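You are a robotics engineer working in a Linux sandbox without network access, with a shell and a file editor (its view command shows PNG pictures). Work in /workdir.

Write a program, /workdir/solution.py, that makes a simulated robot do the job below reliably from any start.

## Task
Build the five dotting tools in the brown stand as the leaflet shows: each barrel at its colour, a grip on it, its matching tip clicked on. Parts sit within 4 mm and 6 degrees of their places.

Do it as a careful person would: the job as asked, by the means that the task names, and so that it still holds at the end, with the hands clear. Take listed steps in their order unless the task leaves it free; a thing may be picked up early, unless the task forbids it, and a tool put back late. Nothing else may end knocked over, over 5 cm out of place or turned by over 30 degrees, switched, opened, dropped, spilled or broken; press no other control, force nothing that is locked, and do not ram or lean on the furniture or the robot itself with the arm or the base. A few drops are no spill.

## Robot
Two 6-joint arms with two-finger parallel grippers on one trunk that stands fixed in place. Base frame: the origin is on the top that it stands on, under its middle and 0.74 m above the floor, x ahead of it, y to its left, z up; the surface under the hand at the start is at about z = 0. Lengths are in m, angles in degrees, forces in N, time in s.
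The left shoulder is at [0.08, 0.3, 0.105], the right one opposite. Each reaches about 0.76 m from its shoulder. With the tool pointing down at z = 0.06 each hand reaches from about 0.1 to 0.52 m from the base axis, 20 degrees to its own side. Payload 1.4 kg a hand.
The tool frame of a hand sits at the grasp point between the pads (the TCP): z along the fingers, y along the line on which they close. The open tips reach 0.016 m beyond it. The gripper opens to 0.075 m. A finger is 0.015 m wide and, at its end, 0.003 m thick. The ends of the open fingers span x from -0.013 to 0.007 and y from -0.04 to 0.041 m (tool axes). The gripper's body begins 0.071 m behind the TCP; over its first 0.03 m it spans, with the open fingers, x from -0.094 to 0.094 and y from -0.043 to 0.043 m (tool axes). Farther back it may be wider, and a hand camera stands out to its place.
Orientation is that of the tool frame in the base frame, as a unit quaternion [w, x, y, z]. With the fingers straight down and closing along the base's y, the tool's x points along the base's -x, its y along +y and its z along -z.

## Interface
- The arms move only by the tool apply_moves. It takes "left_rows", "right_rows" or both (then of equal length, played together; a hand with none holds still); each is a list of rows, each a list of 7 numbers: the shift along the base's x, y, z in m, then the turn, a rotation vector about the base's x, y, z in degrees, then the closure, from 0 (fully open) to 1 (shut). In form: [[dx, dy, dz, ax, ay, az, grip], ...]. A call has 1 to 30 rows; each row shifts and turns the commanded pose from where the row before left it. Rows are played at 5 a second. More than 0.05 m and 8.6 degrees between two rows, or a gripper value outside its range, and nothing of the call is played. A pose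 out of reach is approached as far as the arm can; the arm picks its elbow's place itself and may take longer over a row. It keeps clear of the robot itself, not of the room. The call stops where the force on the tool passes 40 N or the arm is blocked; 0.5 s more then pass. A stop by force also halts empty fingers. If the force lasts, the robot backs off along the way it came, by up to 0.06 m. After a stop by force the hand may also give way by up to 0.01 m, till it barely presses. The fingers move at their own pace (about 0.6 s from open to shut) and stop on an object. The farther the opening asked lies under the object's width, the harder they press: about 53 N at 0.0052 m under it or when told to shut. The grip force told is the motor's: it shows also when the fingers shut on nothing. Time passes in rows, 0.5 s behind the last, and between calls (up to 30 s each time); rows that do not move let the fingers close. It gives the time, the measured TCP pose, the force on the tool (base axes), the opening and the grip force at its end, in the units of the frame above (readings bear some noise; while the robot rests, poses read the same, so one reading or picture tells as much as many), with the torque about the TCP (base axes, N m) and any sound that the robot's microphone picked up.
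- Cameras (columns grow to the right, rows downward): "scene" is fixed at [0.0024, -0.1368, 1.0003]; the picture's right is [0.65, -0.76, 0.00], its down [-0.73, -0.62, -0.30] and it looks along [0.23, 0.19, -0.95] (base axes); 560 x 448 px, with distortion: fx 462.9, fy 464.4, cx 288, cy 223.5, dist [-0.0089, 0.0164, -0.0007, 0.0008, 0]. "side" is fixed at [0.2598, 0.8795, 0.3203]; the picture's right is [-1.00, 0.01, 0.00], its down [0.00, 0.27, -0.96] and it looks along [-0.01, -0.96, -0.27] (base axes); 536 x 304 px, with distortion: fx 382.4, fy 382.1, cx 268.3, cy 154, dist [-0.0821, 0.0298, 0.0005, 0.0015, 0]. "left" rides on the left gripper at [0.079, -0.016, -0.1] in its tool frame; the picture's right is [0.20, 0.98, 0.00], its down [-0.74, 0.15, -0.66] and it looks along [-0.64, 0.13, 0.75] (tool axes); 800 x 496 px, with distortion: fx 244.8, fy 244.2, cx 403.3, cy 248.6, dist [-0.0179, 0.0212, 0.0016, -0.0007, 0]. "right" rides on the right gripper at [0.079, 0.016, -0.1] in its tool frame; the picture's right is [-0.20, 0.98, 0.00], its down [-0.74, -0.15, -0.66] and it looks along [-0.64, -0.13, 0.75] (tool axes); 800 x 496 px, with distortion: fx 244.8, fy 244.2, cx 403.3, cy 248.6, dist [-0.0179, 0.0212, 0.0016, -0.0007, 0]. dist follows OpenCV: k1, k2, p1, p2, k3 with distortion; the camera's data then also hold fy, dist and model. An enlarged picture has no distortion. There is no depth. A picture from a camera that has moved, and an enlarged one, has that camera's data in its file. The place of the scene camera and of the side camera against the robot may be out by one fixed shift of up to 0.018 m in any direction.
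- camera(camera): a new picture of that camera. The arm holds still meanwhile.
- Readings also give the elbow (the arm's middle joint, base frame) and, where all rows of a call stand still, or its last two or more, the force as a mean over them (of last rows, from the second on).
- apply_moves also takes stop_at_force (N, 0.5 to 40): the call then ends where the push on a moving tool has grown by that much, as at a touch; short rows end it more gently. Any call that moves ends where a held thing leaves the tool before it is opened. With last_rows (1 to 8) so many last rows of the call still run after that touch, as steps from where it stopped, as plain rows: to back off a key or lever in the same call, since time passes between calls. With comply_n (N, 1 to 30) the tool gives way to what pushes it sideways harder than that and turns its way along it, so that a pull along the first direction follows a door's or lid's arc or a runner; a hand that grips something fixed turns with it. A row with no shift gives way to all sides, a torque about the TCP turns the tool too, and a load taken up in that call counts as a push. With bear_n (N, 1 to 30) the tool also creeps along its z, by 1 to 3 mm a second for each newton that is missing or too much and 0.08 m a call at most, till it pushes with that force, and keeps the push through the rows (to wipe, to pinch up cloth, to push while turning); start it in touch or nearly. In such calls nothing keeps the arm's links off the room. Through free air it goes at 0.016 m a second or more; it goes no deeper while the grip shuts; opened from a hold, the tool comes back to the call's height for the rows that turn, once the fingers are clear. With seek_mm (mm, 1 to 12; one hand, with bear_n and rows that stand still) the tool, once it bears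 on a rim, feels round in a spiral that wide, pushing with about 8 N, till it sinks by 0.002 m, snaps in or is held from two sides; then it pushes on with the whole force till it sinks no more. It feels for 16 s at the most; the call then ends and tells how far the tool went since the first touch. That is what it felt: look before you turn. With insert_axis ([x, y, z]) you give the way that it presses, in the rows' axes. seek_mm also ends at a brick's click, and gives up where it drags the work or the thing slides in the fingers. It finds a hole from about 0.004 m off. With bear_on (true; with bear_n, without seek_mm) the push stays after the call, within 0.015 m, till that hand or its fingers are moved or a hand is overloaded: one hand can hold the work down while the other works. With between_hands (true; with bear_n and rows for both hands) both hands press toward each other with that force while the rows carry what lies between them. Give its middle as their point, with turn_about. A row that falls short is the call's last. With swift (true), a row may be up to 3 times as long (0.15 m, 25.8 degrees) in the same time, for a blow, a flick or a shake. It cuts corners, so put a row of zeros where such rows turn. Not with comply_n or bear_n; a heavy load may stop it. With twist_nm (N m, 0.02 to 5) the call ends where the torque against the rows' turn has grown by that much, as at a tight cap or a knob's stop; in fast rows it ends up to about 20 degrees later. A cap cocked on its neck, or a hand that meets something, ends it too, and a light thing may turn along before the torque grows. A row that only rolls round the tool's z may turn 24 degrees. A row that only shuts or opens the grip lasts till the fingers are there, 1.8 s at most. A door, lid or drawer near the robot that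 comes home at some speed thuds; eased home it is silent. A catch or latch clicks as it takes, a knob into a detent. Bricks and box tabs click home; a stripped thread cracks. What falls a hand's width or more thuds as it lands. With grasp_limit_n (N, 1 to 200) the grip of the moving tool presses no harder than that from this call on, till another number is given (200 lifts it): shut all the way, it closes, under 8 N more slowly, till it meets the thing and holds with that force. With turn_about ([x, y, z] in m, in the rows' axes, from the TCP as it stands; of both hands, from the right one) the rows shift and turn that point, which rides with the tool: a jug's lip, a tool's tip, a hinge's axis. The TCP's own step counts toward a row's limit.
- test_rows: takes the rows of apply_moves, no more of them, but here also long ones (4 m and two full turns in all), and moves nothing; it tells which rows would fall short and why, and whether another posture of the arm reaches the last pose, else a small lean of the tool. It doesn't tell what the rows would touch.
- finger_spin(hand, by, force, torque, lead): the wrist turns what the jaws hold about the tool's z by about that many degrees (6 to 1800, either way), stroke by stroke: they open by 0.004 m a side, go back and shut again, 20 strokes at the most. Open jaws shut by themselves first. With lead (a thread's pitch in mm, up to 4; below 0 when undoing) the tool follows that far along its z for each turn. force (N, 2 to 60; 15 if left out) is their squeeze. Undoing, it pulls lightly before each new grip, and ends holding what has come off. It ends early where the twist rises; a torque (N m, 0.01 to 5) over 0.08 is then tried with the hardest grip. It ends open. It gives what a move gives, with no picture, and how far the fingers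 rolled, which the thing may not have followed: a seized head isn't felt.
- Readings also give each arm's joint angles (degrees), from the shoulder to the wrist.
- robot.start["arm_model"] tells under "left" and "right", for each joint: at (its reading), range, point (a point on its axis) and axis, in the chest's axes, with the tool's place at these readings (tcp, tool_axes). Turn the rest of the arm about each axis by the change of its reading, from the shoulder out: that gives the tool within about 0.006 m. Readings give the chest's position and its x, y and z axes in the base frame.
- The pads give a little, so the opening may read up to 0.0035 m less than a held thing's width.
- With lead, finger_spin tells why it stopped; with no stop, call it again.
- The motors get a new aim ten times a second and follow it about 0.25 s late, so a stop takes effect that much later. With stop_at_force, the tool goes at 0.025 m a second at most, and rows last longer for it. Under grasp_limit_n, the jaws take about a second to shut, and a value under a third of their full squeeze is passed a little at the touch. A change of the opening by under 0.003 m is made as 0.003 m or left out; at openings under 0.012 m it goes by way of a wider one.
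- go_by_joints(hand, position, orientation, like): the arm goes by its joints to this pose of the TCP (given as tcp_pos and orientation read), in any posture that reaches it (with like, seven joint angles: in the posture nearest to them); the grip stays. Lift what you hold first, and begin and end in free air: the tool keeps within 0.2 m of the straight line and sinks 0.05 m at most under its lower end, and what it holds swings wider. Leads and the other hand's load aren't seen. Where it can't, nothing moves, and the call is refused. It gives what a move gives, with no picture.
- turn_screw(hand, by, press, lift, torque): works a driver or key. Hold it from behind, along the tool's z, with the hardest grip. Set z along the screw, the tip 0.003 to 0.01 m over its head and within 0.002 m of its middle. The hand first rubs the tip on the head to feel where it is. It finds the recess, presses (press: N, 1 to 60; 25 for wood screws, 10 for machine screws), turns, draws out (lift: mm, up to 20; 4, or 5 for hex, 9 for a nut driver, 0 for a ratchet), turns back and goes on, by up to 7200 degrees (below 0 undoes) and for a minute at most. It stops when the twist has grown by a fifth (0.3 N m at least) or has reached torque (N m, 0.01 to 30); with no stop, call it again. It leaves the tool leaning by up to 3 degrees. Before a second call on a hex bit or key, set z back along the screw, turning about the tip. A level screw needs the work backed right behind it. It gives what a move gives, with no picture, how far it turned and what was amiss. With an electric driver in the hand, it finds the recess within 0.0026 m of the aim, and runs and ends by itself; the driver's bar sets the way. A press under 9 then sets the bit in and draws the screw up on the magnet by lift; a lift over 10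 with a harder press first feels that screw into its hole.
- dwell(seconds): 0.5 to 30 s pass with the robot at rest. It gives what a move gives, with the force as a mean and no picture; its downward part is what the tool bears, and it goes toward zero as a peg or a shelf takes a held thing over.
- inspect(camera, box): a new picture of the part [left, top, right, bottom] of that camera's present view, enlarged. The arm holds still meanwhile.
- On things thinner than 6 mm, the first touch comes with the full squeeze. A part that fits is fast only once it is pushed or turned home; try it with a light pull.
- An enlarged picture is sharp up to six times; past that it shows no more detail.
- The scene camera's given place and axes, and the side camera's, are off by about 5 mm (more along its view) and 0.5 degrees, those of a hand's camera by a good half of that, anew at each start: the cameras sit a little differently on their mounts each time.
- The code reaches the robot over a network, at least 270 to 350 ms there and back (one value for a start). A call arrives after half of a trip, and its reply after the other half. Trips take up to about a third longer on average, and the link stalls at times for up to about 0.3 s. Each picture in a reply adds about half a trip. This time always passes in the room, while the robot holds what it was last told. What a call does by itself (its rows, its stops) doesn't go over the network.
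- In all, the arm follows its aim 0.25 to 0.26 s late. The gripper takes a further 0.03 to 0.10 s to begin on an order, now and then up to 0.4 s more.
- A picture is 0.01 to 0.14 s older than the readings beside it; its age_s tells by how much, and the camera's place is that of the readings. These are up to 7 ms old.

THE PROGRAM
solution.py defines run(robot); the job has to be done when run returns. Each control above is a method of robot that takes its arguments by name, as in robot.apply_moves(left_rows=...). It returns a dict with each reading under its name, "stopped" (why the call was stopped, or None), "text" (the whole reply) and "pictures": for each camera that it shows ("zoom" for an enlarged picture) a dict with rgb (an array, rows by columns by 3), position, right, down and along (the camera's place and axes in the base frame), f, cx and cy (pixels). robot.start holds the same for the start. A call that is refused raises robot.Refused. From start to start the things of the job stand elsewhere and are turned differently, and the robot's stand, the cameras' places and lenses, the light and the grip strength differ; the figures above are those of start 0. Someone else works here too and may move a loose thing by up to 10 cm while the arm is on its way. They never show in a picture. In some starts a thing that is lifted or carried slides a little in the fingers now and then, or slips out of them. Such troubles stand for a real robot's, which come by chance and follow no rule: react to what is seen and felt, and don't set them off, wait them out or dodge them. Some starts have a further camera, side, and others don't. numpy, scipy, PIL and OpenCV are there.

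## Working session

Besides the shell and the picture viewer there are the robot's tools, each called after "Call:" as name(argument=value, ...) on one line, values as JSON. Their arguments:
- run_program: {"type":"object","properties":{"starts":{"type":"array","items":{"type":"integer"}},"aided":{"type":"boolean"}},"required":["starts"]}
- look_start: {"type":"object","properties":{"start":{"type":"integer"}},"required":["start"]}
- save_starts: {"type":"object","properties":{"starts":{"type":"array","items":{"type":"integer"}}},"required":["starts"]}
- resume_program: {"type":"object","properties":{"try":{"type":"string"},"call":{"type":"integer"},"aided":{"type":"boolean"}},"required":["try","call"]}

Start 0 reads:
t: 0.0
left_tcp_pos: [0.3982, 0.2976, 0.132]
left_orientation: [0.001, -0.001, 1.0, -0.001]
left_wrist_force: [-0.6, -0.1, -0.2]
left_ft_torque: [0.0, -0.01, -0.01]
left_opening: 0.075
left_grip_force: 0.1
left_joint angles: [0.3, 24.9, 0.0, 72.5, 82.5, 89.9, 0.4]
left_elbow: [0.1911, 0.2992, 0.344]
right_tcp_pos: [0.3986, -0.2978, 0.1308]
right_orientation: [0.001, 0.001, 1.0, 0.001]
right_wrist_force: [0.1, -1.4, 0.2]
right_ft_torque: [0.0, -0.03, 0.0]
right_opening: 0.075
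right_grip_force: 0.1
right_joint angles: [0.3, 24.9, 0.0, 72.7, 82.2, 89.9, 0.4]
right_elbow: [0.1911, -0.299, 0.344]
chest position: [0.0001, -0.0001, 0.1051]
chest axes: [[1.0, 0.0, 0.0], [0.0, 1.0, 0.0], [0.0, 0.0, 1.0]]
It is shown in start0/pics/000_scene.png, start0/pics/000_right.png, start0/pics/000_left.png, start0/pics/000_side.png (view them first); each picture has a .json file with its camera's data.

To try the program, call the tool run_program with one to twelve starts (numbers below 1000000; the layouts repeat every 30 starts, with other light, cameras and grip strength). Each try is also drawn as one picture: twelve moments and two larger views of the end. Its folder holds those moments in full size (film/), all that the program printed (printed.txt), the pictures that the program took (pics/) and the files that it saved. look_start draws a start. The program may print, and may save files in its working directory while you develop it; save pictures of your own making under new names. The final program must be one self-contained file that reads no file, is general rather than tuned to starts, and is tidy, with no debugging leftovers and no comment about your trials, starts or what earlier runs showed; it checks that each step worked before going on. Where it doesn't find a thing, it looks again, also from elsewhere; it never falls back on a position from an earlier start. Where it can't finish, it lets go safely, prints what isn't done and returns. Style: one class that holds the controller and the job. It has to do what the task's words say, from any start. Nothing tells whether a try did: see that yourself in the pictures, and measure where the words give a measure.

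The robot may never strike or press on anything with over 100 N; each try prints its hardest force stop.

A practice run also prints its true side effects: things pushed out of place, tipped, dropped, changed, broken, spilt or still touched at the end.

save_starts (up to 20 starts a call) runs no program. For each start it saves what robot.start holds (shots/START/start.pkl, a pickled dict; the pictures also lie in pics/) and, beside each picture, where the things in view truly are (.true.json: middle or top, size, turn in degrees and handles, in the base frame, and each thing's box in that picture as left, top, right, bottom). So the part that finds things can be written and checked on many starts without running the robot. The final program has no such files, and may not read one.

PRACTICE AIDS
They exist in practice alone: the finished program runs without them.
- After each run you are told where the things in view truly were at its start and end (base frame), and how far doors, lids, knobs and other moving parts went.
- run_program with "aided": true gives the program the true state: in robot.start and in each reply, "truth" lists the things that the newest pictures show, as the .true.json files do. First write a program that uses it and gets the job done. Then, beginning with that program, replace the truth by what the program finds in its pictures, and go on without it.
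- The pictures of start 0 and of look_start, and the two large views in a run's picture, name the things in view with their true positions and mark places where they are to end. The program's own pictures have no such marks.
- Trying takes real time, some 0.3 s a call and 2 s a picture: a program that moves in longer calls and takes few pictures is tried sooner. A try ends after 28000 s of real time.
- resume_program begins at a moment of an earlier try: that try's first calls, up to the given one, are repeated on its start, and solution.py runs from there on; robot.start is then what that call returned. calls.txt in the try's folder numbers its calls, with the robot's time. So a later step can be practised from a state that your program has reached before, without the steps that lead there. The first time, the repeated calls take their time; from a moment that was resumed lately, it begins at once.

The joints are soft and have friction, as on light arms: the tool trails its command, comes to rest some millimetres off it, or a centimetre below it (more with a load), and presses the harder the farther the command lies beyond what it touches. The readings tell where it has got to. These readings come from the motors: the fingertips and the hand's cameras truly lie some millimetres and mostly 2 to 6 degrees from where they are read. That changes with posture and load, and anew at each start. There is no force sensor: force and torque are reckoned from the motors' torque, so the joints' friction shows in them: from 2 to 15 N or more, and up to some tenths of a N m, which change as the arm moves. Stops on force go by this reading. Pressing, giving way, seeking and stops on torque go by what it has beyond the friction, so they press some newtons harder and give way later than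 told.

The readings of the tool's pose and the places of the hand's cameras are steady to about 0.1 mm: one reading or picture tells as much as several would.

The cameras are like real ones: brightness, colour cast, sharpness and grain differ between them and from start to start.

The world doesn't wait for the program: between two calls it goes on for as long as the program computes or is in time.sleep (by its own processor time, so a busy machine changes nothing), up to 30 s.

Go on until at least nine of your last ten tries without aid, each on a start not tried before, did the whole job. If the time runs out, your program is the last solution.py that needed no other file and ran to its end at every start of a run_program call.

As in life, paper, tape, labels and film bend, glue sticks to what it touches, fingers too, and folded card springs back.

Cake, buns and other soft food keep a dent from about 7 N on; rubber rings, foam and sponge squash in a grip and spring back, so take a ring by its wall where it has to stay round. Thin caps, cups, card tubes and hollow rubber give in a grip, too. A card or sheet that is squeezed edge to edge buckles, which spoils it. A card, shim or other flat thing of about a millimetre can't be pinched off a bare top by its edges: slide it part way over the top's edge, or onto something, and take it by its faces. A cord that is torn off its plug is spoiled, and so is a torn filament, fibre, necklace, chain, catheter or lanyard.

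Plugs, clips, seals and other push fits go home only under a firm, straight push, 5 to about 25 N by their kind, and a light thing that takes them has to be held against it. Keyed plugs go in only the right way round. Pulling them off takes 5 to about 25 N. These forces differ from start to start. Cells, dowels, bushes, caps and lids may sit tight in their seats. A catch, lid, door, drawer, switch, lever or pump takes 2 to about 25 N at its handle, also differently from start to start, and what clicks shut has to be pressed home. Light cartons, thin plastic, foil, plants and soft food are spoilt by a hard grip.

```bash
cd /workdir; ls -laR . | head -50; for f in start0/pics/*.json; do echo $f; cat $f; echo; done; nproc; free -g; python3 -c "import cv2, numpy, scipy; print(cv2.__version__, numpy.__version__, scipy.__version__)"
```

```text
.:
total 16
drwxr-xr-x  4 agent agent 4096 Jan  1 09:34 .
drwxr-xr-x 22 root  root  4096 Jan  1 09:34 ..
drwxr-xr-x  2 agent agent 4096 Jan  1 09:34 pics
drwxr-xr-x  3 agent agent 4096 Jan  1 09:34 start0

./pics:
total 8
drwxr-xr-x 2 agent agent 4096 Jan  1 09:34 .
drwxr-xr-x 4 agent agent 4096 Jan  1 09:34 ..

./start0:
total 12
drwxr-xr-x 3 agent agent 4096 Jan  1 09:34 .
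drwxr-xr-x 4 agent agent 4096 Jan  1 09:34 ..
drwxr-xr-x 2 agent agent 4096 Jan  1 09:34 pics

./start0/pics:
total 1496
drwxr-xr-x 2 agent agent   4096 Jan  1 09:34 .
drwxr-xr-x 3 agent agent   4096 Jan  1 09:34 ..
-rw-r--r-- 1 agent agent    275 Jan  1  1970 000_left.json
-rw-r--r-- 1 agent agent 458751 Jan  1  1970 000_left.png
-rw-r--r-- 1 agent agent    277 Jan  1  1970 000_right.json
-rw-r--r-- 1 agent agent 432912 Jan  1  1970 000_right.png
-rw-r--r-- 1 agent agent    278 Jan  1  1970 000_scene.json
-rw-r--r-- 1 agent agent 387660 Jan  1  1970 000_scene.png
-rw-r--r-- 1 agent agent    274 Jan  1  1970 000_side.json
-rw-r--r-- 1 agent agent 224616 Jan  1  1970 000_side.png
start0/pics/000_left.json
{"position": [0.3195, 0.282, 0.2328], "right": [-0.204, 0.9789, -0.0027], "down": [0.7378, 0.1555, 0.6568], "along": [0.6435, 0.1321, -0.754], "f": 244.8, "cx": 403.3, "cy": 248.6, "fy": 244.2, "dist": [-0.0179, 0.0212, 0.0016, -0.0007, 0], "model": "radial", "age_s": 0.046}
start0/pics/000_right.json
{"position": [0.3204, -0.2813, 0.2311], "right": [0.205, 0.9788, 0.0024], "down": [0.7371, -0.1561, 0.6575], "along": [0.6439, -0.133, -0.7535], "f": 244.8, "cx": 403.3, "cy": 248.6, "fy": 244.2, "dist": [-0.0179, 0.0212, 0.0016, -0.0007, 0], "model": "radial", "age_s": 0.024}
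start0/pics/000_scene.json
{"position": [0.0024, -0.1368, 1.0003], "right": [0.6455, -0.7637, 0.0], "down": [-0.7284, -0.6156, -0.3007], "along": [0.2296, 0.1941, -0.9537], "f": 462.9, "cx": 288.0, "cy": 223.5, "fy": 464.4, "dist": [-0.0089, 0.0164, -0.0007, 0.0008, 0], "model": "radial", "age_s": 0.102}
start0/pics/000_side.json
{"position": [0.2598, 0.8795, 0.3203], "right": [-0.9999, 0.0148, 0.0], "down": [0.004, 0.2692, -0.9631], "along": [-0.0143, -0.963, -0.2692], "f": 382.4, "cx": 268.3, "cy": 154.0, "fy": 382.1, "dist": [-0.0821, 0.0298, 0.0005, 0.0015, 0], "model": "radial", "age_s": 0.095}
2
               total        used        free      shared  buff/cache   available
Mem:               3           0           3           0           0           3
Swap:              0           0           0
4.12.0 2.3.5 1.16.1
```

View /workdir/start0/pics/000_scene.png

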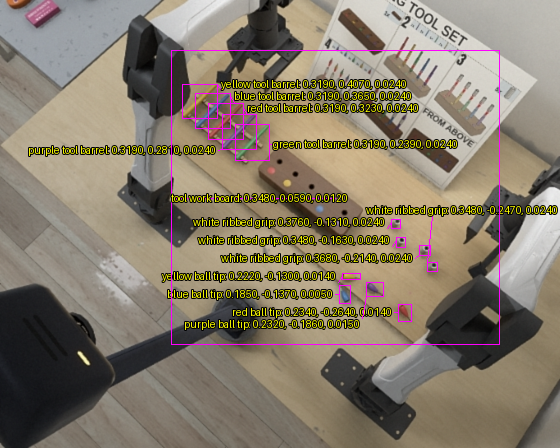

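View /workdir/start0/pics/000_right.png

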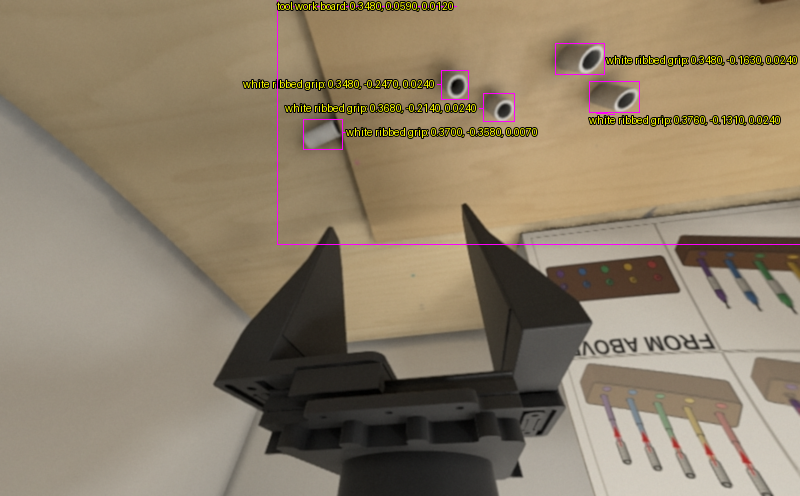

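View /workdir/start0/pics/000_left.png

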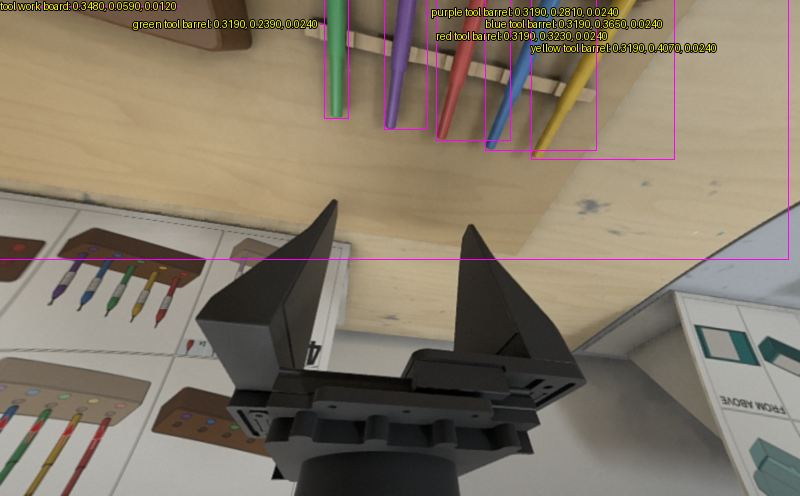

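View /workdir/start0/pics/000_side.png

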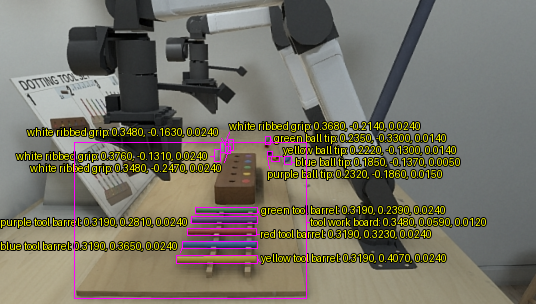

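Call:
save_starts(starts=[0,1,2,3,4,5,6,7,8,9,10,11,12,13,14,15,16,17,18,19])

```text
shots/0: start.pkl, pics/000_scene.true.json, pics/000_right.true.json, pics/000_left.true.json, pics/000_side.true.json
shots/1: start.pkl, pics/000_scene.true.json, pics/000_right.true.json, pics/000_left.true.json, pics/000_side.true.json
shots/2: start.pkl, pics/000_scene.true.json, pics/000_right.true.json, pics/000_left.true.json, pics/000_side.true.json
shots/3: start.pkl, pics/000_scene.true.json, pics/000_right.true.json, pics/000_left.true.json, pics/000_side.true.json
shots/4: start.pkl, pics/000_scene.true.json, pics/000_right.true.json, pics/000_left.true.json, pics/000_side.true.json
shots/5: start.pkl, pics/000_scene.true.json, pics/000_right.true.json, pics/000_left.true.json, pics/000_side.true.json
shots/6: start.pkl, pics/000_scene.true.json, pics/000_right.true.json, pics/000_left.true.json, pics/000_side.true.json
shots/7: start.pkl, pics/000_scene.true.json, pics/000_right.true.json, pics/000_left.true.json, pics/000_side.true.json
shots/8: start.pkl, pics/000_scene.true.json, pics/000_right.true.json, pics/000_left.true.json, pics/000_side.true.json
shots/9: start.pkl, pics/000_scene.true.json, pics/000_right.true.json, pics/000_left.true.json, pics/000_side.true.json
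shots/10: start.pkl, pics/000_scene.true.json, pics/000_right.true.json, pics/000_left.true.json, pics/000_side.true.json
shots/11: start.pkl, pics/000_scene.true.json, pics/000_right.true.json, pics/000_left.true.json, pics/000_side.true.json
shots/12: start.pkl, pics/000_scene.true.json, pics/000_right.true.json, pics/000_left.true.json, pics/000_side.true.json
shots/13: start.pkl, pics/000_scene.true.json, pics/000_right.true.json, pics/000_left.true.json, pics/000_side.true.json
shots/14: start.pkl, pics/000_scene.true.json, pics/000_right.true.json, pics/000_left.true.json, pics/000_side.true.json
shots/15: start.pkl, pics/000_scene.true.json, pics/000_right.true.json, pics/000_left.true.json, pics/000_side.true.json
shots/16: start.pkl, pics/000_scene.true.json, pics/000_right.true.json, pics/000_left.true.json, pics/000_side.true.json
shots/17: start.pkl, pics/000_scene.true.json, pics/000_right.true.json, pics/000_left.true.json, pics/000_side.true.json
shots/18: start.pkl, pics/000_scene.true.json, pics/000_right.true.json, pics/000_left.true.json, pics/000_side.true.json
shots/19: start.pkl, pics/000_scene.true.json, pics/000_right.true.json, pics/000_left.true.json, pics/000_side.true.json
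```

```bash
cd /workdir; ls -R shots/0; for f in shots/0/pics/*.true.json; do echo $f; cat $f; echo; done; python3 -c "
import pickle
s=pickle.load(open('shots/0/start.pkl','rb'))
for k,v in s.items():
    if k=='pictures':
        for c,p in v.items(): print(c,{a:(b.shape if hasattr(b,'shape') and b.ndim>1 else b) for a,b in p.items()})
    else: print(k,repr(v))
"
```

```text
shots/0:
pics
start.pkl

shots/0/pics:
000_left.json
000_left.png
000_left.true.json
000_right.json
000_right.png
000_right.true.json
000_scene.json
000_scene.png
000_scene.true.json
000_side.json
000_side.png
000_side.true.json
shots/0/pics/000_left.true.json
{"time_s": 0.0, "things": [{"name": "red tool barrel", "centre": [0.319, 0.323, 0.024], "size": [0.011, 0.011, 0.112], "yaw": 90.0, "tilt": 90, "foot_top_z": [0.019, 0.03], "box": [436, -71, 510, 140]}, {"name": "white ribbed grip", "centre": [0.376, -0.131, 0.024], "size": [0.014, 0.014, 0.03], "yaw": -54.0, "tilt": 0, "foot_top_z": [0.009, 0.039]}, {"name": "yellow tool barrel", "centre": [0.319, 0.407, 0.024], "size": [0.011, 0.011, 0.112], "yaw": 90.0, "tilt": 90, "foot_top_z": [0.019, 0.03], "box": [531, -68, 674, 159]}, {"name": "white ribbed grip", "centre": [0.348, -0.163, 0.024], "size": [0.014, 0.014, 0.03], "yaw": -90.0, "tilt": 0, "foot_top_z": [0.009, 0.039]}, {"name": "green tool barrel", "centre": [0.319, 0.239, 0.024], "size": [0.011, 0.011, 0.112], "yaw": 90.0, "tilt": 90, "foot_top_z": [0.019, 0.03], "box": [324, -70, 348, 118]}, {"name": "white ribbed grip", "centre": [0.368, -0.214, 0.024], "size": [0.014, 0.014, 0.03], "yaw": 72.0, "tilt": 0, "foot_top_z": [0.009, 0.039]}, {"name": "blue tool barrel", "centre": [0.319, 0.365, 0.024], "size": [0.011, 0.011, 0.112], "yaw": 90.0, "tilt": 90, "foot_top_z": [0.019, 0.03], "box":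 [485, -78, 596, 150]}, {"name": "white ribbed grip", "centre": [0.348, -0.247, 0.024], "size": [0.014, 0.014, 0.03], "yaw": -90.0, "tilt": 0, "foot_top_z": [0.009, 0.039]}, {"name": "purple tool barrel", "centre": [0.319, 0.281, 0.024], "size": [0.011, 0.011, 0.112], "yaw": 90.0, "tilt": 90, "foot_top_z": [0.019, 0.03], "box": [384, -68, 427, 129]}, {"name": "white ribbed grip", "centre": [0.37, -0.358, 0.007], "size": [0.014, 0.014, 0.03], "yaw": 13.0, "tilt": 90, "foot_top_z": [-0.002, 0.015]}, {"name": "red ball tip", "centre": [0.234, -0.264, 0.014], "size": [0.014, 0.014, 0.038], "yaw": -106.0, "tilt": 103, "foot_top_z": [0.003, 0.025]}, {"name": "yellow ball tip", "centre": [0.222, -0.13, 0.014], "size": [0.014, 0.014, 0.038], "yaw": -55.0, "tilt": 103, "foot_top_z": [0.003, 0.025]}, {"name": "green ball tip", "centre": [0.235, -0.33, 0.014], "size": [0.014, 0.014, 0.038], "yaw": 75.0, "tilt": 102, "foot_top_z": [0.003, 0.025]}, {"name": "blue ball tip", "centre": [0.185, -0.137, 0.005], "size": [0.014, 0.014, 0.039], "yaw": 147.0, "tilt": 101, "foot_top_z": [-0.008, 0.019]}, {"name": "purple ball tip", "centre": [0.232, -0.186, 0.015], "size": [0.014, 0.014, 0.04], "yaw": -85.0, "tilt": 100, "foot_top_z": [0.004, 0.025]}, {"name": "tool work board", "centre": [0.348, 0.059, 0.012], "size": [0.8, 0.3, 0.024], "yaw": -90.0, "tilt": 0, "foot_top_z": [0.0, 0.024], "box": [-395, -246, 788, 259]}]}
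shots/0/pics/000_right.true.json
{"time_s": 0.0, "things": [{"name": "red tool barrel", "centre": [0.319, 0.323, 0.024], "size": [0.011, 0.011, 0.112], "yaw": 90.0, "tilt": 90, "foot_top_z": [0.019, 0.03]}, {"name": "white ribbed grip", "centre": [0.376, -0.131, 0.024], "size": [0.014, 0.014, 0.03], "yaw": -54.0, "tilt": 0, "foot_top_z": [0.009, 0.039], "box": [589, 81, 639, 112]}, {"name": "yellow tool barrel", "centre": [0.319, 0.407, 0.024], "size": [0.011, 0.011, 0.112], "yaw": 90.0, "tilt": 90, "foot_top_z": [0.019, 0.03]}, {"name": "white ribbed grip", "centre": [0.348, -0.163, 0.024], "size": [0.014, 0.014, 0.03], "yaw": -90.0, "tilt": 0, "foot_top_z": [0.009, 0.039], "box": [555, 43, 604, 74]}, {"name": "green tool barrel", "centre": [0.319, 0.239, 0.024], "size": [0.011, 0.011, 0.112], "yaw": 90.0, "tilt": 90, "foot_top_z": [0.019, 0.03]}, {"name": "white ribbed grip", "centre": [0.368, -0.214, 0.024], "size": [0.014, 0.014, 0.03], "yaw": 72.0, "tilt": 0, "foot_top_z": [0.009, 0.039], "box": [483, 93, 514, 121]}, {"name": "blue tool barrel", "centre": [0.319, 0.365, 0.024], "size": [0.011, 0.011, 0.112], "yaw": 90.0, "tilt": 90, "foot_top_z": [0.019, 0.03]}, {"name": "white ribbed grip", "centre": [0.348, -0.247, 0.024], "size": [0.014, 0.014, 0.03], "yaw": -90.0, "tilt": 0, "foot_top_z": [0.009, 0.039], "box": [441, 70, 468, 99]}, {"name": "purple tool barrel", "centre": [0.319, 0.281, 0.024], "size": [0.011, 0.011, 0.112], "yaw": 90.0, "tilt": 90, "foot_top_z": [0.019, 0.03]}, {"name": "white ribbed grip", "centre": [0.37, -0.358, 0.007], "size": [0.014, 0.014, 0.03], "yaw": 13.0, "tilt": 90, "foot_top_z": [-0.002, 0.015], "box": [303, 119, 342, 149]}, {"name": "red ball tip", "centre": [0.234, -0.264, 0.014], "size": [0.014, 0.014, 0.038], "yaw": -106.0, "tilt":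 103, "foot_top_z": [0.003, 0.025]}, {"name": "yellow ball tip", "centre": [0.222, -0.13, 0.014], "size": [0.014, 0.014, 0.038], "yaw": -55.0, "tilt": 103, "foot_top_z": [0.003, 0.025]}, {"name": "green ball tip", "centre": [0.235, -0.33, 0.014], "size": [0.014, 0.014, 0.038], "yaw": 75.0, "tilt": 102, "foot_top_z": [0.003, 0.025]}, {"name": "blue ball tip", "centre": [0.185, -0.137, 0.005], "size": [0.014, 0.014, 0.039], "yaw": 147.0, "tilt": 101, "foot_top_z": [-0.008, 0.019]}, {"name": "purple ball tip", "centre": [0.232, -0.186, 0.015], "size": [0.014, 0.014, 0.04], "yaw": -85.0, "tilt": 100, "foot_top_z": [0.004, 0.025]}, {"name": "tool work board", "centre": [0.348, 0.059, 0.012], "size": [0.8, 0.3, 0.024], "yaw": -90.0, "tilt": 0, "foot_top_z": [0.0, 0.024], "box": [277, -244, 1197, 244]}]}
shots/0/pics/000_scene.true.json
{"time_s": 0.0, "things": [{"name": "red tool barrel", "centre": [0.319, 0.323, 0.024], "size": [0.011, 0.011, 0.112], "yaw": 90.0, "tilt": 90, "foot_top_z": [0.019, 0.03], "box": [208, 103, 243, 139]}, {"name": "white ribbed grip", "centre": [0.376, -0.131, 0.024], "size": [0.014, 0.014, 0.03], "yaw": -54.0, "tilt": 0, "foot_top_z": [0.009, 0.039], "box": [391, 219, 400, 228]}, {"name": "yellow tool barrel", "centre": [0.319, 0.407, 0.024], "size": [0.011, 0.011, 0.112], "yaw": 90.0, "tilt": 90, "foot_top_z": [0.019, 0.03], "box": [182, 84, 217, 118]}, {"name": "white ribbed grip", "centre": [0.348, -0.163, 0.024], "size": [0.014, 0.014, 0.03], "yaw": -90.0, "tilt": 0, "foot_top_z": [0.009, 0.039], "box": [396, 237, 405, 247]}, {"name": "green tool barrel", "centre": [0.319, 0.239, 0.024], "size": [0.011, 0.011, 0.112], "yaw": 90.0, "tilt": 90, "foot_top_z": [0.019, 0.03], "box": [235, 124, 269, 160]}, {"name": "white ribbed grip", "centre": [0.368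, -0.214, 0.024], "size": [0.014, 0.014, 0.03], "yaw": 72.0, "tilt": 0, "foot_top_z": [0.009, 0.039], "box": [419, 245, 430, 255]}, {"name": "blue tool barrel", "centre": [0.319, 0.365, 0.024], "size": [0.011, 0.011, 0.112], "yaw": 90.0, "tilt": 90, "foot_top_z": [0.019, 0.03], "box": [195, 93, 230, 128]}, {"name": "white ribbed grip", "centre": [0.348, -0.247, 0.024], "size": [0.014, 0.014, 0.03], "yaw": -90.0, "tilt": 0, "foot_top_z": [0.009, 0.039], "box": [427, 262, 437, 271]}, {"name": "purple tool barrel", "centre": [0.319, 0.281, 0.024], "size": [0.011, 0.011, 0.112], "yaw": 90.0, "tilt": 90, "foot_top_z": [0.019, 0.03], "box": [222, 114, 256, 149]}, {"name": "white ribbed grip", "centre": [0.37, -0.358, 0.007], "size": [0.014, 0.014, 0.03], "yaw": 13.0, "tilt": 90, "foot_top_z": [-0.002, 0.015]}, {"name": "red ball tip", "centre": [0.234, -0.264, 0.014], "size": [0.014, 0.014, 0.038], "yaw": -106.0, "tilt": 103, "foot_top_z": [0.003, 0.025], "box": [398, 304, 411, 321]}, {"name": "yellow ball tip", "centre": [0.222, -0.13, 0.014], "size": [0.014, 0.014, 0.038], "yaw": -55.0, "tilt": 103, "foot_top_z": [0.003, 0.025], "box": [342, 273, 360, 279]}, {"name": "green ball tip", "centre": [0.235, -0.33, 0.014], "size": [0.014, 0.014, 0.038], "yaw": 75.0, "tilt": 102, "foot_top_z": [0.003, 0.025]}, {"name": "blue ball tip", "centre": [0.185, -0.137, 0.005], "size": [0.014, 0.014, 0.039], "yaw": 147.0, "tilt": 101, "foot_top_z": [-0.008, 0.019], "box": [339, 285, 350, 303]}, {"name": "purple ball tip", "centre": [0.232, -0.186, 0.015], "size": [0.014, 0.014, 0.04], "yaw": -85.0, "tilt": 100, "foot_top_z": [0.004, 0.025], "box": [366, 282, 383, 296]}, {"name": "tool work board", "centre": [0.348, 0.059, 0.012], "size": [0.8, 0.3, 0.024], "yaw": -90.0, "tilt": 0, "foot_top_z":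 [0.0, 0.024], "box": [171, 50, 499, 344]}]}
shots/0/pics/000_side.true.json
{"time_s": 0.0, "things": [{"name": "red tool barrel", "centre": [0.319, 0.323, 0.024], "size": [0.011, 0.011, 0.112], "yaw": 90.0, "tilt": 90, "foot_top_z": [0.019, 0.03], "box": [187, 228, 256, 235]}, {"name": "white ribbed grip", "centre": [0.376, -0.131, 0.024], "size": [0.014, 0.014, 0.03], "yaw": -54.0, "tilt": 0, "foot_top_z": [0.009, 0.039], "box": [214, 149, 220, 161]}, {"name": "yellow tool barrel", "centre": [0.319, 0.407, 0.024], "size": [0.011, 0.011, 0.112], "yaw": 90.0, "tilt": 90, "foot_top_z": [0.019, 0.03], "box": [176, 255, 257, 263]}, {"name": "white ribbed grip", "centre": [0.348, -0.163, 0.024], "size": [0.014, 0.014, 0.03], "yaw": -90.0, "tilt": 0, "foot_top_z": [0.009, 0.039], "box": [225, 146, 230, 153]}, {"name": "green tool barrel", "centre": [0.319, 0.239, 0.024], "size": [0.011, 0.011, 0.112], "yaw": 90.0, "tilt": 90, "foot_top_z": [0.019, 0.03], "box": [195, 207, 257, 213]}, {"name": "white ribbed grip", "centre": [0.368, -0.214, 0.024], "size": [0.014, 0.014, 0.03], "yaw": 72.0, "tilt": 0, "foot_top_z": [0.009, 0.039], "box": [220, 142, 225, 152]}, {"name": "blue tool barrel", "centre": [0.319, 0.365, 0.024], "size": [0.011, 0.011, 0.112], "yaw": 90.0, "tilt": 90, "foot_top_z": [0.019, 0.03], "box": [182, 241, 257, 248]}, {"name": "white ribbed grip", "centre": [0.348, -0.247, 0.024], "size": [0.014, 0.014, 0.03], "yaw": -90.0, "tilt": 0, "foot_top_z": [0.009, 0.039], "box": [228, 139, 233, 150]}, {"name": "purple tool barrel", "centre": [0.319, 0.281, 0.024], "size": [0.011, 0.011, 0.112], "yaw": 90.0, "tilt": 90, "foot_top_z": [0.019, 0.03], "box": [191, 216, 257, 223]}, {"name": "white ribbed grip", "centre": [0.37, -0.358, 0.007], "size": [0.014, 0.014, 0.03],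 "yaw": 13.0, "tilt": 90, "foot_top_z": [-0.002, 0.015]}, {"name": "red ball tip", "centre": [0.234, -0.264, 0.014], "size": [0.014, 0.014, 0.038], "yaw": -106.0, "tilt": 103, "foot_top_z": [0.003, 0.025]}, {"name": "yellow ball tip", "centre": [0.222, -0.13, 0.014], "size": [0.014, 0.014, 0.038], "yaw": -55.0, "tilt": 103, "foot_top_z": [0.003, 0.025], "box": [271, 156, 279, 161]}, {"name": "green ball tip", "centre": [0.235, -0.33, 0.014], "size": [0.014, 0.014, 0.038], "yaw": 75.0, "tilt": 102, "foot_top_z": [0.003, 0.025], "box": [265, 136, 270, 144]}, {"name": "blue ball tip", "centre": [0.185, -0.137, 0.005], "size": [0.014, 0.014, 0.039], "yaw": 147.0, "tilt": 101, "foot_top_z": [-0.008, 0.019], "box": [284, 156, 291, 164]}, {"name": "purple ball tip", "centre": [0.232, -0.186, 0.015], "size": [0.014, 0.014, 0.04], "yaw": -85.0, "tilt": 100, "foot_top_z": [0.004, 0.025], "box": [267, 151, 272, 156]}, {"name": "tool work board", "centre": [0.348, 0.059, 0.012], "size": [0.8, 0.3, 0.024], "yaw": -90.0, "tilt": 0, "foot_top_z": [0.0, 0.024], "box": [74, 142, 306, 298]}]}
stopped None
text 't: 0.0\nleft_tcp_pos: [0.3982, 0.2976, 0.132]\nleft_orientation: [0.001, -0.001, 1.0, -0.001]\nleft_wrist_force: [-0.6, -0.1, -0.2]\nleft_ft_torque: [0.0, -0.01, -0.01]\nleft_opening: 0.075\nleft_grip_force: 0.1\nleft_joint angles: [0.3, 24.9, 0.0, 72.5, 82.5, 89.9, 0.4]\nleft_elbow: [0.1911, 0.2992, 0.344]\nright_tcp_pos: [0.3986, -0.2978, 0.1308]\nright_orientation: [0.001, 0.001, 1.0, 0.001]\nright_wrist_force: [0.1, -1.4, 0.2]\nright_ft_torque: [0.0, -0.03, 0.0]\nright_opening: 0.075\nright_grip_force: 0.1\nright_joint angles: [0.3, 24.9, 0.0, 72.7, 82.2, 89.9, 0.4]\nright_elbow: [0.1911, -0.299, 0.344]\nchest position: [0.0001, -0.0001, 0.1051]\nchest axes: [[1.0, 0.0, 0.0], [0.0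, 1.0, 0.0], [0.0, 0.0, 1.0]]'
t 0.0
left_tcp_pos [0.3982, 0.2976, 0.132]
left_orientation [0.001, -0.001, 1.0, -0.001]
left_wrist_force [-0.6, -0.1, -0.2]
left_ft_torque [0.0, -0.01, -0.01]
left_opening 0.075
left_grip_force 0.1
left_joint angles [0.3, 24.9, 0.0, 72.5, 82.5, 89.9, 0.4]
left_elbow [0.1911, 0.2992, 0.344]
right_tcp_pos [0.3986, -0.2978, 0.1308]
right_orientation [0.001, 0.001, 1.0, 0.001]
right_wrist_force [0.1, -1.4, 0.2]
right_ft_torque [0.0, -0.03, 0.0]
right_opening 0.075
right_grip_force 0.1
right_joint angles [0.3, 24.9, 0.0, 72.7, 82.2, 89.9, 0.4]
right_elbow [0.1911, -0.299, 0.344]
chest position [0.0001, -0.0001, 0.1051]
chest axes [[1.0, 0.0, 0.0], [0.0, 1.0, 0.0], [0.0, 0.0, 1.0]]
scene {'position': array([ 0.0024, -0.1368,  1.0003]), 'right': array([ 0.6455, -0.7637,  0.    ]), 'down': array([-0.7284, -0.6156, -0.3007]), 'along': array([ 0.2296,  0.1941, -0.9537]), 'f': 462.9, 'cx': 288.0, 'cy': 223.5, 'fy': 464.4, 'dist': array([-0.0089,  0.0164, -0.0007,  0.0008,  0.    ]), 'model': 'radial', 'age_s': 0.102, 'rgb': (448, 560, 3)}
right {'position': array([ 0.3204, -0.2813,  0.2311]), 'right': array([0.205 , 0.9788, 0.0024]), 'down': array([ 0.7371, -0.1561,  0.6575]), 'along': array([ 0.6439, -0.133 , -0.7535]), 'f': 244.8, 'cx': 403.3, 'cy': 248.6, 'fy': 244.2, 'dist': array([-0.0179,  0.0212,  0.0016, -0.0007,  0.    ]), 'model': 'radial', 'age_s': 0.024, 'rgb': (496, 800, 3)}
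left {'position': array([0.3195, 0.282 , 0.2328]), 'right': array([-0.204 ,  0.9789, -0.0027]), 'down': array([0.7378, 0.1555, 0.6568]), 'along': array([ 0.6435,  0.1321, -0.754 ]), 'f': 244.8, 'cx': 403.3, 'cy': 248.6, 'fy': 244.2, 'dist': array([-0.0179,  0.0212,  0.0016, -0.0007,  0.    ]), 'model': 'radial', 'age_s': 0.046, 'rgb': (496, 800, 3)}
side {'position': array([0.2598, 0.8795, 0.3203]), 'right': array([-0.9999,  0.0148,  0.    ]), 'down': array([ 0.004 ,  0.2692, -0.9631]), 'along': array([-0.0143, -0.963 , -0.2692]), 'f': 382.4, 'cx': 268.3, 'cy': 154.0, 'fy': 382.1, 'dist': array([-0.0821,  0.0298,  0.0005,  0.0015,  0.    ]), 'model': 'radial', 'age_s': 0.095, 'rgb': (304, 536, 3)}
arm_model {'left': {'at': [0.29, 24.93, 0.0, 72.47, 82.53, 89.87, 0.36], 'range': [[-148.0, 173.0], [-88.0, 118.0], [0.0, 0.0], [2.0, 175.0], [-88.0, 88.0], [2.0, 178.0], [-118.0, 118.0]], 'point': [[0.06, 0.3, -0.0409], [0.08, 0.2999, 0.0], [0.08, 0.2999, 0.0], [0.1913, 0.2993, 0.2394], [0.442, 0.2981, 0.2674], [0.4815, 0.2979, 0.1934], [0.4421, 0.298, 0.1581]], 'axis': [[0.0, 0.0, -1.0], [0.005, 1.0, 0.0], [0.0, 0.0, 0.0], [0.005, 1.0, 0.0], [0.005, 1.0, 0.0], [1.0, -0.005, 0.0012], [-0.0012, 0.0022, 1.0]], 'slides': [False, False, False, False, False, False, False], 'tcp': [0.3982, 0.2977, 0.027], 'tool_axes': [[-1.0, -0.0013, -0.0012], [-0.0013, 1.0, -0.0022], [0.0012, -0.0022, -1.0]]}, 'right': {'at': [0.26, 24.93, 0.0, 72.74, 82.24, 89.85, 0.38], 'range': [[-148.0, 173.0], [-88.0, 118.0], [0.0, 0.0], [2.0, 175.0], [-88.0, 88.0], [2.0, 178.0], [-118.0, 118.0]], 'point': [[0.06, -0.3, -0.0409], [0.08, -0.2999, 0.0], [0.08, -0.2999, 0.0], [0.1913, -0.2994, 0.2394], [0.4421, -0.2983, 0.2662], [0.4817, -0.2981, 0.1923], [0.4423, -0.2982, 0.1569]], 'axis': [[0.0, 0.0, 1.0], [-0.0045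, 1.0, 0.0], [0.0, 0.0, 0.0], [-0.0045, 1.0, 0.0], [-0.0045, 1.0, 0.0], [-1.0, -0.0045, -0.0016], [0.0016, 0.0026, -1.0]], 'slides': [False, False, False, False, False, False, False], 'tcp': [0.3985, -0.2978, 0.0258], 'tool_axes': [[-1.0, 0.0021, -0.0016], [0.0021, 1.0, 0.0026], [0.0016, 0.0026, -1.0]]}}
```

Call:
save_starts(starts=[20,21,22,23,24,25,26,27,28,29])

```text
shots/20: start.pkl, pics/000_scene.true.json, pics/000_right.true.json, pics/000_left.true.json, pics/000_side.true.json
shots/21: start.pkl, pics/000_scene.true.json, pics/000_right.true.json, pics/000_left.true.json, pics/000_side.true.json
shots/22: start.pkl, pics/000_scene.true.json, pics/000_right.true.json, pics/000_left.true.json, pics/000_side.true.json
shots/23: start.pkl, pics/000_scene.true.json, pics/000_right.true.json, pics/000_left.true.json, pics/000_side.true.json
shots/24: start.pkl, pics/000_scene.true.json, pics/000_right.true.json, pics/000_left.true.json, pics/000_side.true.json
shots/25: start.pkl, pics/000_scene.true.json, pics/000_right.true.json, pics/000_left.true.json, pics/000_side.true.json
shots/26: start.pkl, pics/000_scene.true.json, pics/000_right.true.json, pics/000_left.true.json, pics/000_side.true.json
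shots/27: start.pkl, pics/000_scene.true.json, pics/000_right.true.json, pics/000_left.true.json, pics/000_side.true.json
shots/28: start.pkl, pics/000_scene.true.json, pics/000_right.true.json, pics/000_left.true.json, pics/000_side.true.json
shots/29: start.pkl, pics/000_scene.true.json, pics/000_right.true.json, pics/000_left.true.json, pics/000_side.true.json
```

```bash
cd /workdir; mkdir -p v; python3 -c "
import pickle, cv2, numpy as np
ims=[]
for i in range(12):
    s=pickle.load(open(f'shots/{i}/start.pkl','rb'))
    im=s['pictures']['scene']['rgb'][:,:,::-1].copy()
    print(i, im.shape, {c:p['rgb'].shape for c,p in s['pictures'].items()})
    im=cv2.resize(im,(560,448))
    cv2.putText(im,str(i),(10,30),0,1,(0,0,255),2)
    ims.append(im)
cv2.imwrite('v/scenes0.png',np.vstack([np.hstack(ims[0:3]),np.hstack(ims[3:6])]))
cv2.imwrite('v/scenes1.png',np.vstack([np.hstack(ims[6:9]),np.hstack(ims[9:12])]))
"
```

```text
0 (448, 560, 3) {'scene': (448, 560, 3), 'right': (496, 800, 3), 'left': (496, 800, 3), 'side': (304, 536, 3)}
1 (448, 560, 3) {'scene': (448, 560, 3), 'right': (496, 800, 3), 'left': (496, 800, 3), 'side': (304, 536, 3)}
2 (448, 560, 3) {'scene': (448, 560, 3), 'right': (496, 800, 3), 'left': (496, 800, 3), 'side': (304, 536, 3)}
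3 (448, 560, 3) {'scene': (448, 560, 3), 'right': (496, 800, 3), 'left': (496, 800, 3), 'side': (304, 536, 3)}
4 (448, 560, 3) {'scene': (448, 560, 3), 'right': (496, 800, 3), 'left': (496, 800, 3), 'side': (304, 536, 3)}
5 (448, 560, 3) {'scene': (448, 560, 3), 'right': (496, 800, 3), 'left': (496, 800, 3), 'side': (304, 536, 3)}
6 (448, 560, 3) {'scene': (448, 560, 3), 'right': (496, 800, 3), 'left': (496, 800, 3), 'side': (304, 536, 3)}
7 (448, 560, 3) {'scene': (448, 560, 3), 'right': (496, 800, 3), 'left': (496, 800, 3), 'side': (304, 536, 3)}
8 (448, 560, 3) {'scene': (448, 560, 3), 'right': (496, 800, 3), 'left': (496, 800, 3), 'side': (304, 536, 3)}
9 (448, 560, 3) {'scene': (448, 560, 3), 'right': (496, 800, 3), 'left': (496, 800, 3), 'side': (304, 536, 3)}
10 (448, 560, 3) {'scene': (448, 560, 3), 'right': (496, 800, 3), 'left': (496, 800, 3), 'side': (304, 536, 3)}
11 (448, 560, 3) {'scene': (448, 560, 3), 'right': (496, 800, 3), 'left': (496, 800, 3), 'side': (304, 536, 3)}
```

View /workdir/v/scenes0.png

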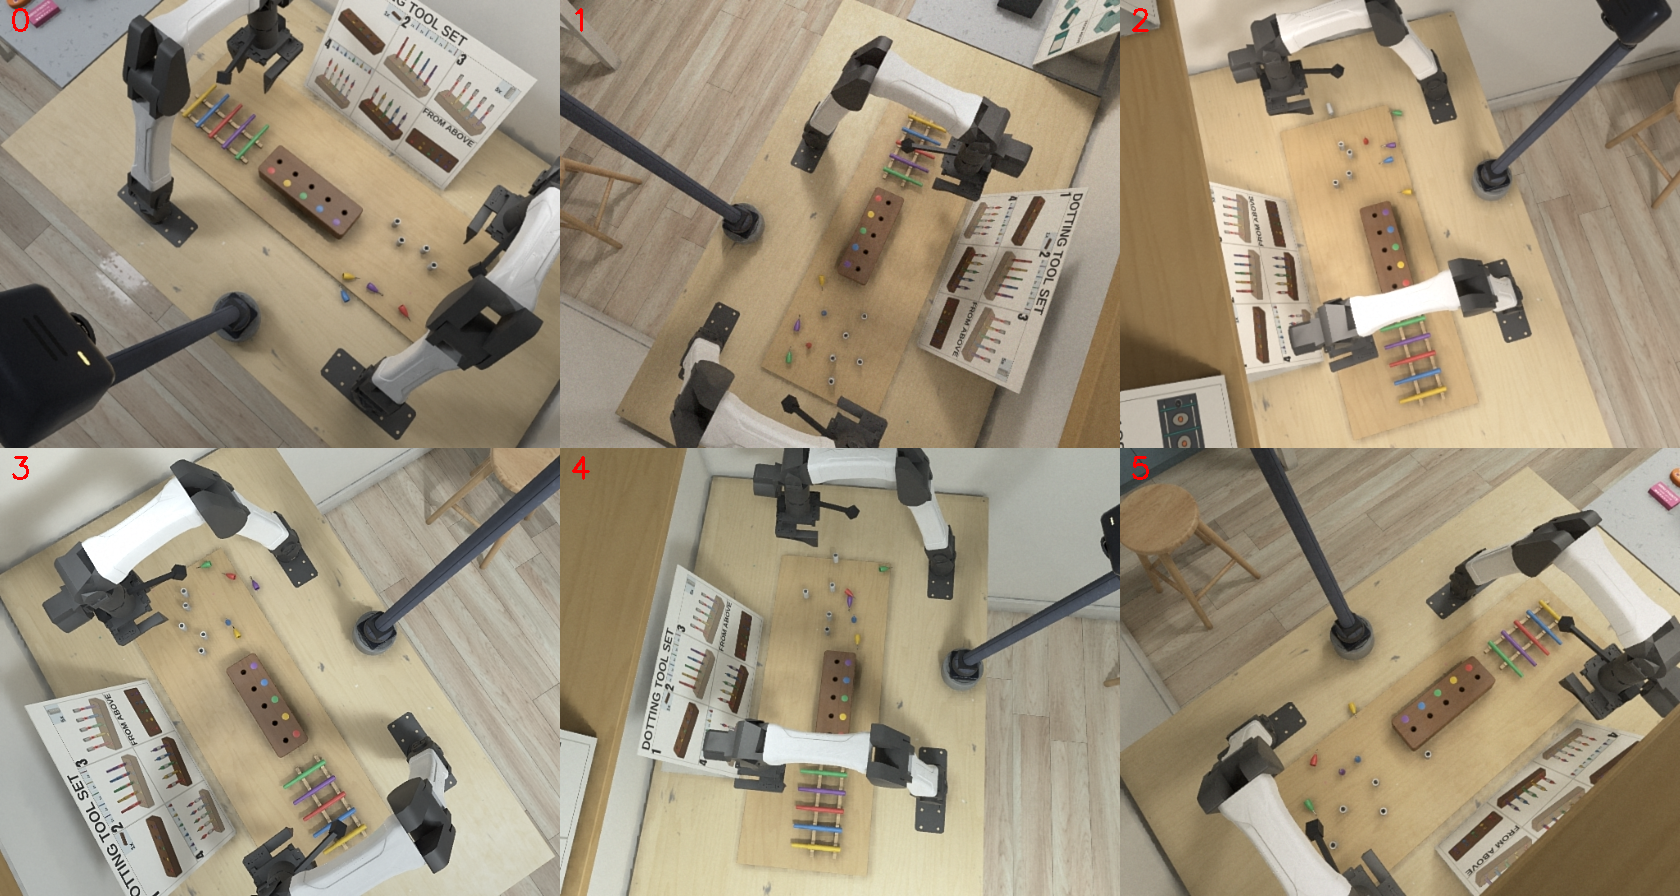

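```bash
cd /workdir; python3 -c "
import json
for i in range(30):
    t=json.load(open(f'shots/{i}/pics/000_scene.true.json'))['things']
    b=[x for x in t if 'board' in x['name']][0]
    bar=sorted([x for x in t if 'barrel' in x['name']],key=lambda x:x['centre'][1])
    print(i,'board',b['centre'],b['size'],b['yaw'],'bar',[x['name'][0] for x in bar],bar[0]['centre'],bar[-1]['centre'],bar[0]['yaw'],bar[0]['size'], len(t))
    print('   g',[(x['centre'][0],x['centre'][1],x['centre'][2],x['tilt']) for x in t if 'grip' in x['name']])
    print('   t',[(x['name'][0],x['centre'][0],x['centre'][1],x['centre'][2],x['tilt']) for x in t if 'tip' in x['name']])
"
```

```text
0 board [0.348, 0.059, 0.012] [0.8, 0.3, 0.024] -90.0 bar ['g', 'p', 'r', 'b', 'y'] [0.319, 0.239, 0.024] [0.319, 0.407, 0.024] 90.0 [0.011, 0.011, 0.112] 16
   g [(0.376, -0.131, 0.024, 0), (0.348, -0.163, 0.024, 0), (0.368, -0.214, 0.024, 0), (0.348, -0.247, 0.024, 0), (0.37, -0.358, 0.007, 90)]
   t [('r', 0.234, -0.264, 0.014, 103), ('y', 0.222, -0.13, 0.014, 103), ('g', 0.235, -0.33, 0.014, 102), ('b', 0.185, -0.137, 0.005, 101), ('p', 0.232, -0.186, 0.015, 100)]
1 board [0.348, 0.109, 0.012] [0.8, 0.3, 0.024] -90.0 bar ['g', 'p', 'r', 'b', 'y'] [0.319, 0.289, 0.024] [0.319, 0.457, 0.024] 90.0 [0.011, 0.011, 0.112] 16
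   g [(0.375, -0.078, 0.024, 0), (0.354, -0.137, 0.024, 0), (0.409, -0.177, 0.024, 0), (0.348, -0.197, 0.024, 0), (0.367, -0.244, 0.024, 0)]
   t [('r', 0.283, -0.197, 0.028, 0), ('y', 0.247, -0.05, 0.014, 103), ('g', 0.25, -0.235, 0.014, 102), ('b', 0.283, -0.113, 0.029, 0), ('p', 0.235, -0.16, 0.015, 100)]
2 board [0.348, 0.109, 0.012] [0.8, 0.3, 0.024] -90.0 bar ['g', 'p', 'r', 'b', 'y'] [0.319, 0.289, 0.024] [0.319, 0.457, 0.024] 90.0 [0.011, 0.011, 0.112] 16
   g [(0.387, -0.098, 0.024, 0), (0.348, -0.113, 0.024, 0), (0.332, -0.169, 0.024, 0), (0.348, -0.197, 0.024, 0), (0.352, -0.321, 0.007, 90)]
   t [('r', 0.283, -0.197, 0.028, 0), ('y', 0.223, -0.033, 0.014, 103), ('g', 0.187, -0.261, 0.009, 84), ('b', 0.247, -0.129, 0.014, 101), ('p', 0.23, -0.17, 0.015, 100)]
3 board [0.348, 0.009, 0.012] [0.8, 0.3, 0.024] -90.0 bar ['g', 'p', 'r', 'b', 'y'] [0.319, 0.189, 0.024] [0.319, 0.357, 0.024] 90.0 [0.011, 0.011, 0.112] 16
   g [(0.372, -0.182, 0.024, 0), (0.348, -0.213, 0.024, 0), (0.381, -0.259, 0.024, 0), (0.348, -0.297, 0.024, 0), (0.334, -0.33, 0.024, 0)]
   t [('r', 0.221, -0.317, 0.014, 103), ('y', 0.279, -0.186, 0.014, 103), ('g', 0.26, -0.37, 0.014, 102), ('b', 0.283, -0.213, 0.029, 0), ('p', 0.176, -0.269, 0.005, 100)]
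4 board [0.348, 0.109, 0.012] [0.8, 0.3, 0.024] -90.0 bar ['g', 'p', 'r', 'b', 'y'] [0.319, 0.289, 0.024] [0.319, 0.457, 0.024] 90.0 [0.011, 0.011, 0.112] 16
   g [(0.348, -0.071, 0.024, 0), (0.348, -0.113, 0.024, 0), (0.416, -0.172, 0.024, 0), (0.348, -0.197, 0.024, 0), (0.348, -0.285, 0.024, 0)]
   t [('r', 0.297, -0.185, 0.014, 103), ('y', 0.268, -0.052, 0.014, 103), ('g', 0.21, -0.271, 0.014, 106), ('b', 0.283, -0.113, 0.029, 0), ('p', 0.299, -0.156, 0.015, 100)]
5 board [0.298, 0.059, 0.012] [0.8, 0.3, 0.024] -90.0 bar ['g', 'p', 'r', 'b', 'y'] [0.269, 0.239, 0.024] [0.269, 0.407, 0.024] 90.0 [0.011, 0.011, 0.112] 16
   g [(0.323, -0.042, 0.024, 0), (0.298, -0.163, 0.024, 0), (0.353, -0.186, 0.024, 0), (0.298, -0.247, 0.024, 0), (0.34, -0.303, 0.024, 0)]
   t [('r', 0.17, -0.231, 0.014, 103), ('y', 0.14, -0.105, 0.009, 83), ('g', 0.252, -0.299, 0.014, 102), ('b', 0.233, -0.163, 0.029, 0), ('p', 0.233, -0.205, 0.029, 0)]Traceback (most recent call last):
  File "<string>", line 5, in <module>
    b=[x for x in t if 'board' in x['name']][0]
      ~~~~~~~~~~~~~~~~~~~~~~~~~~~~~~~~~~~~~~^^^
IndexError: list index out of range
```

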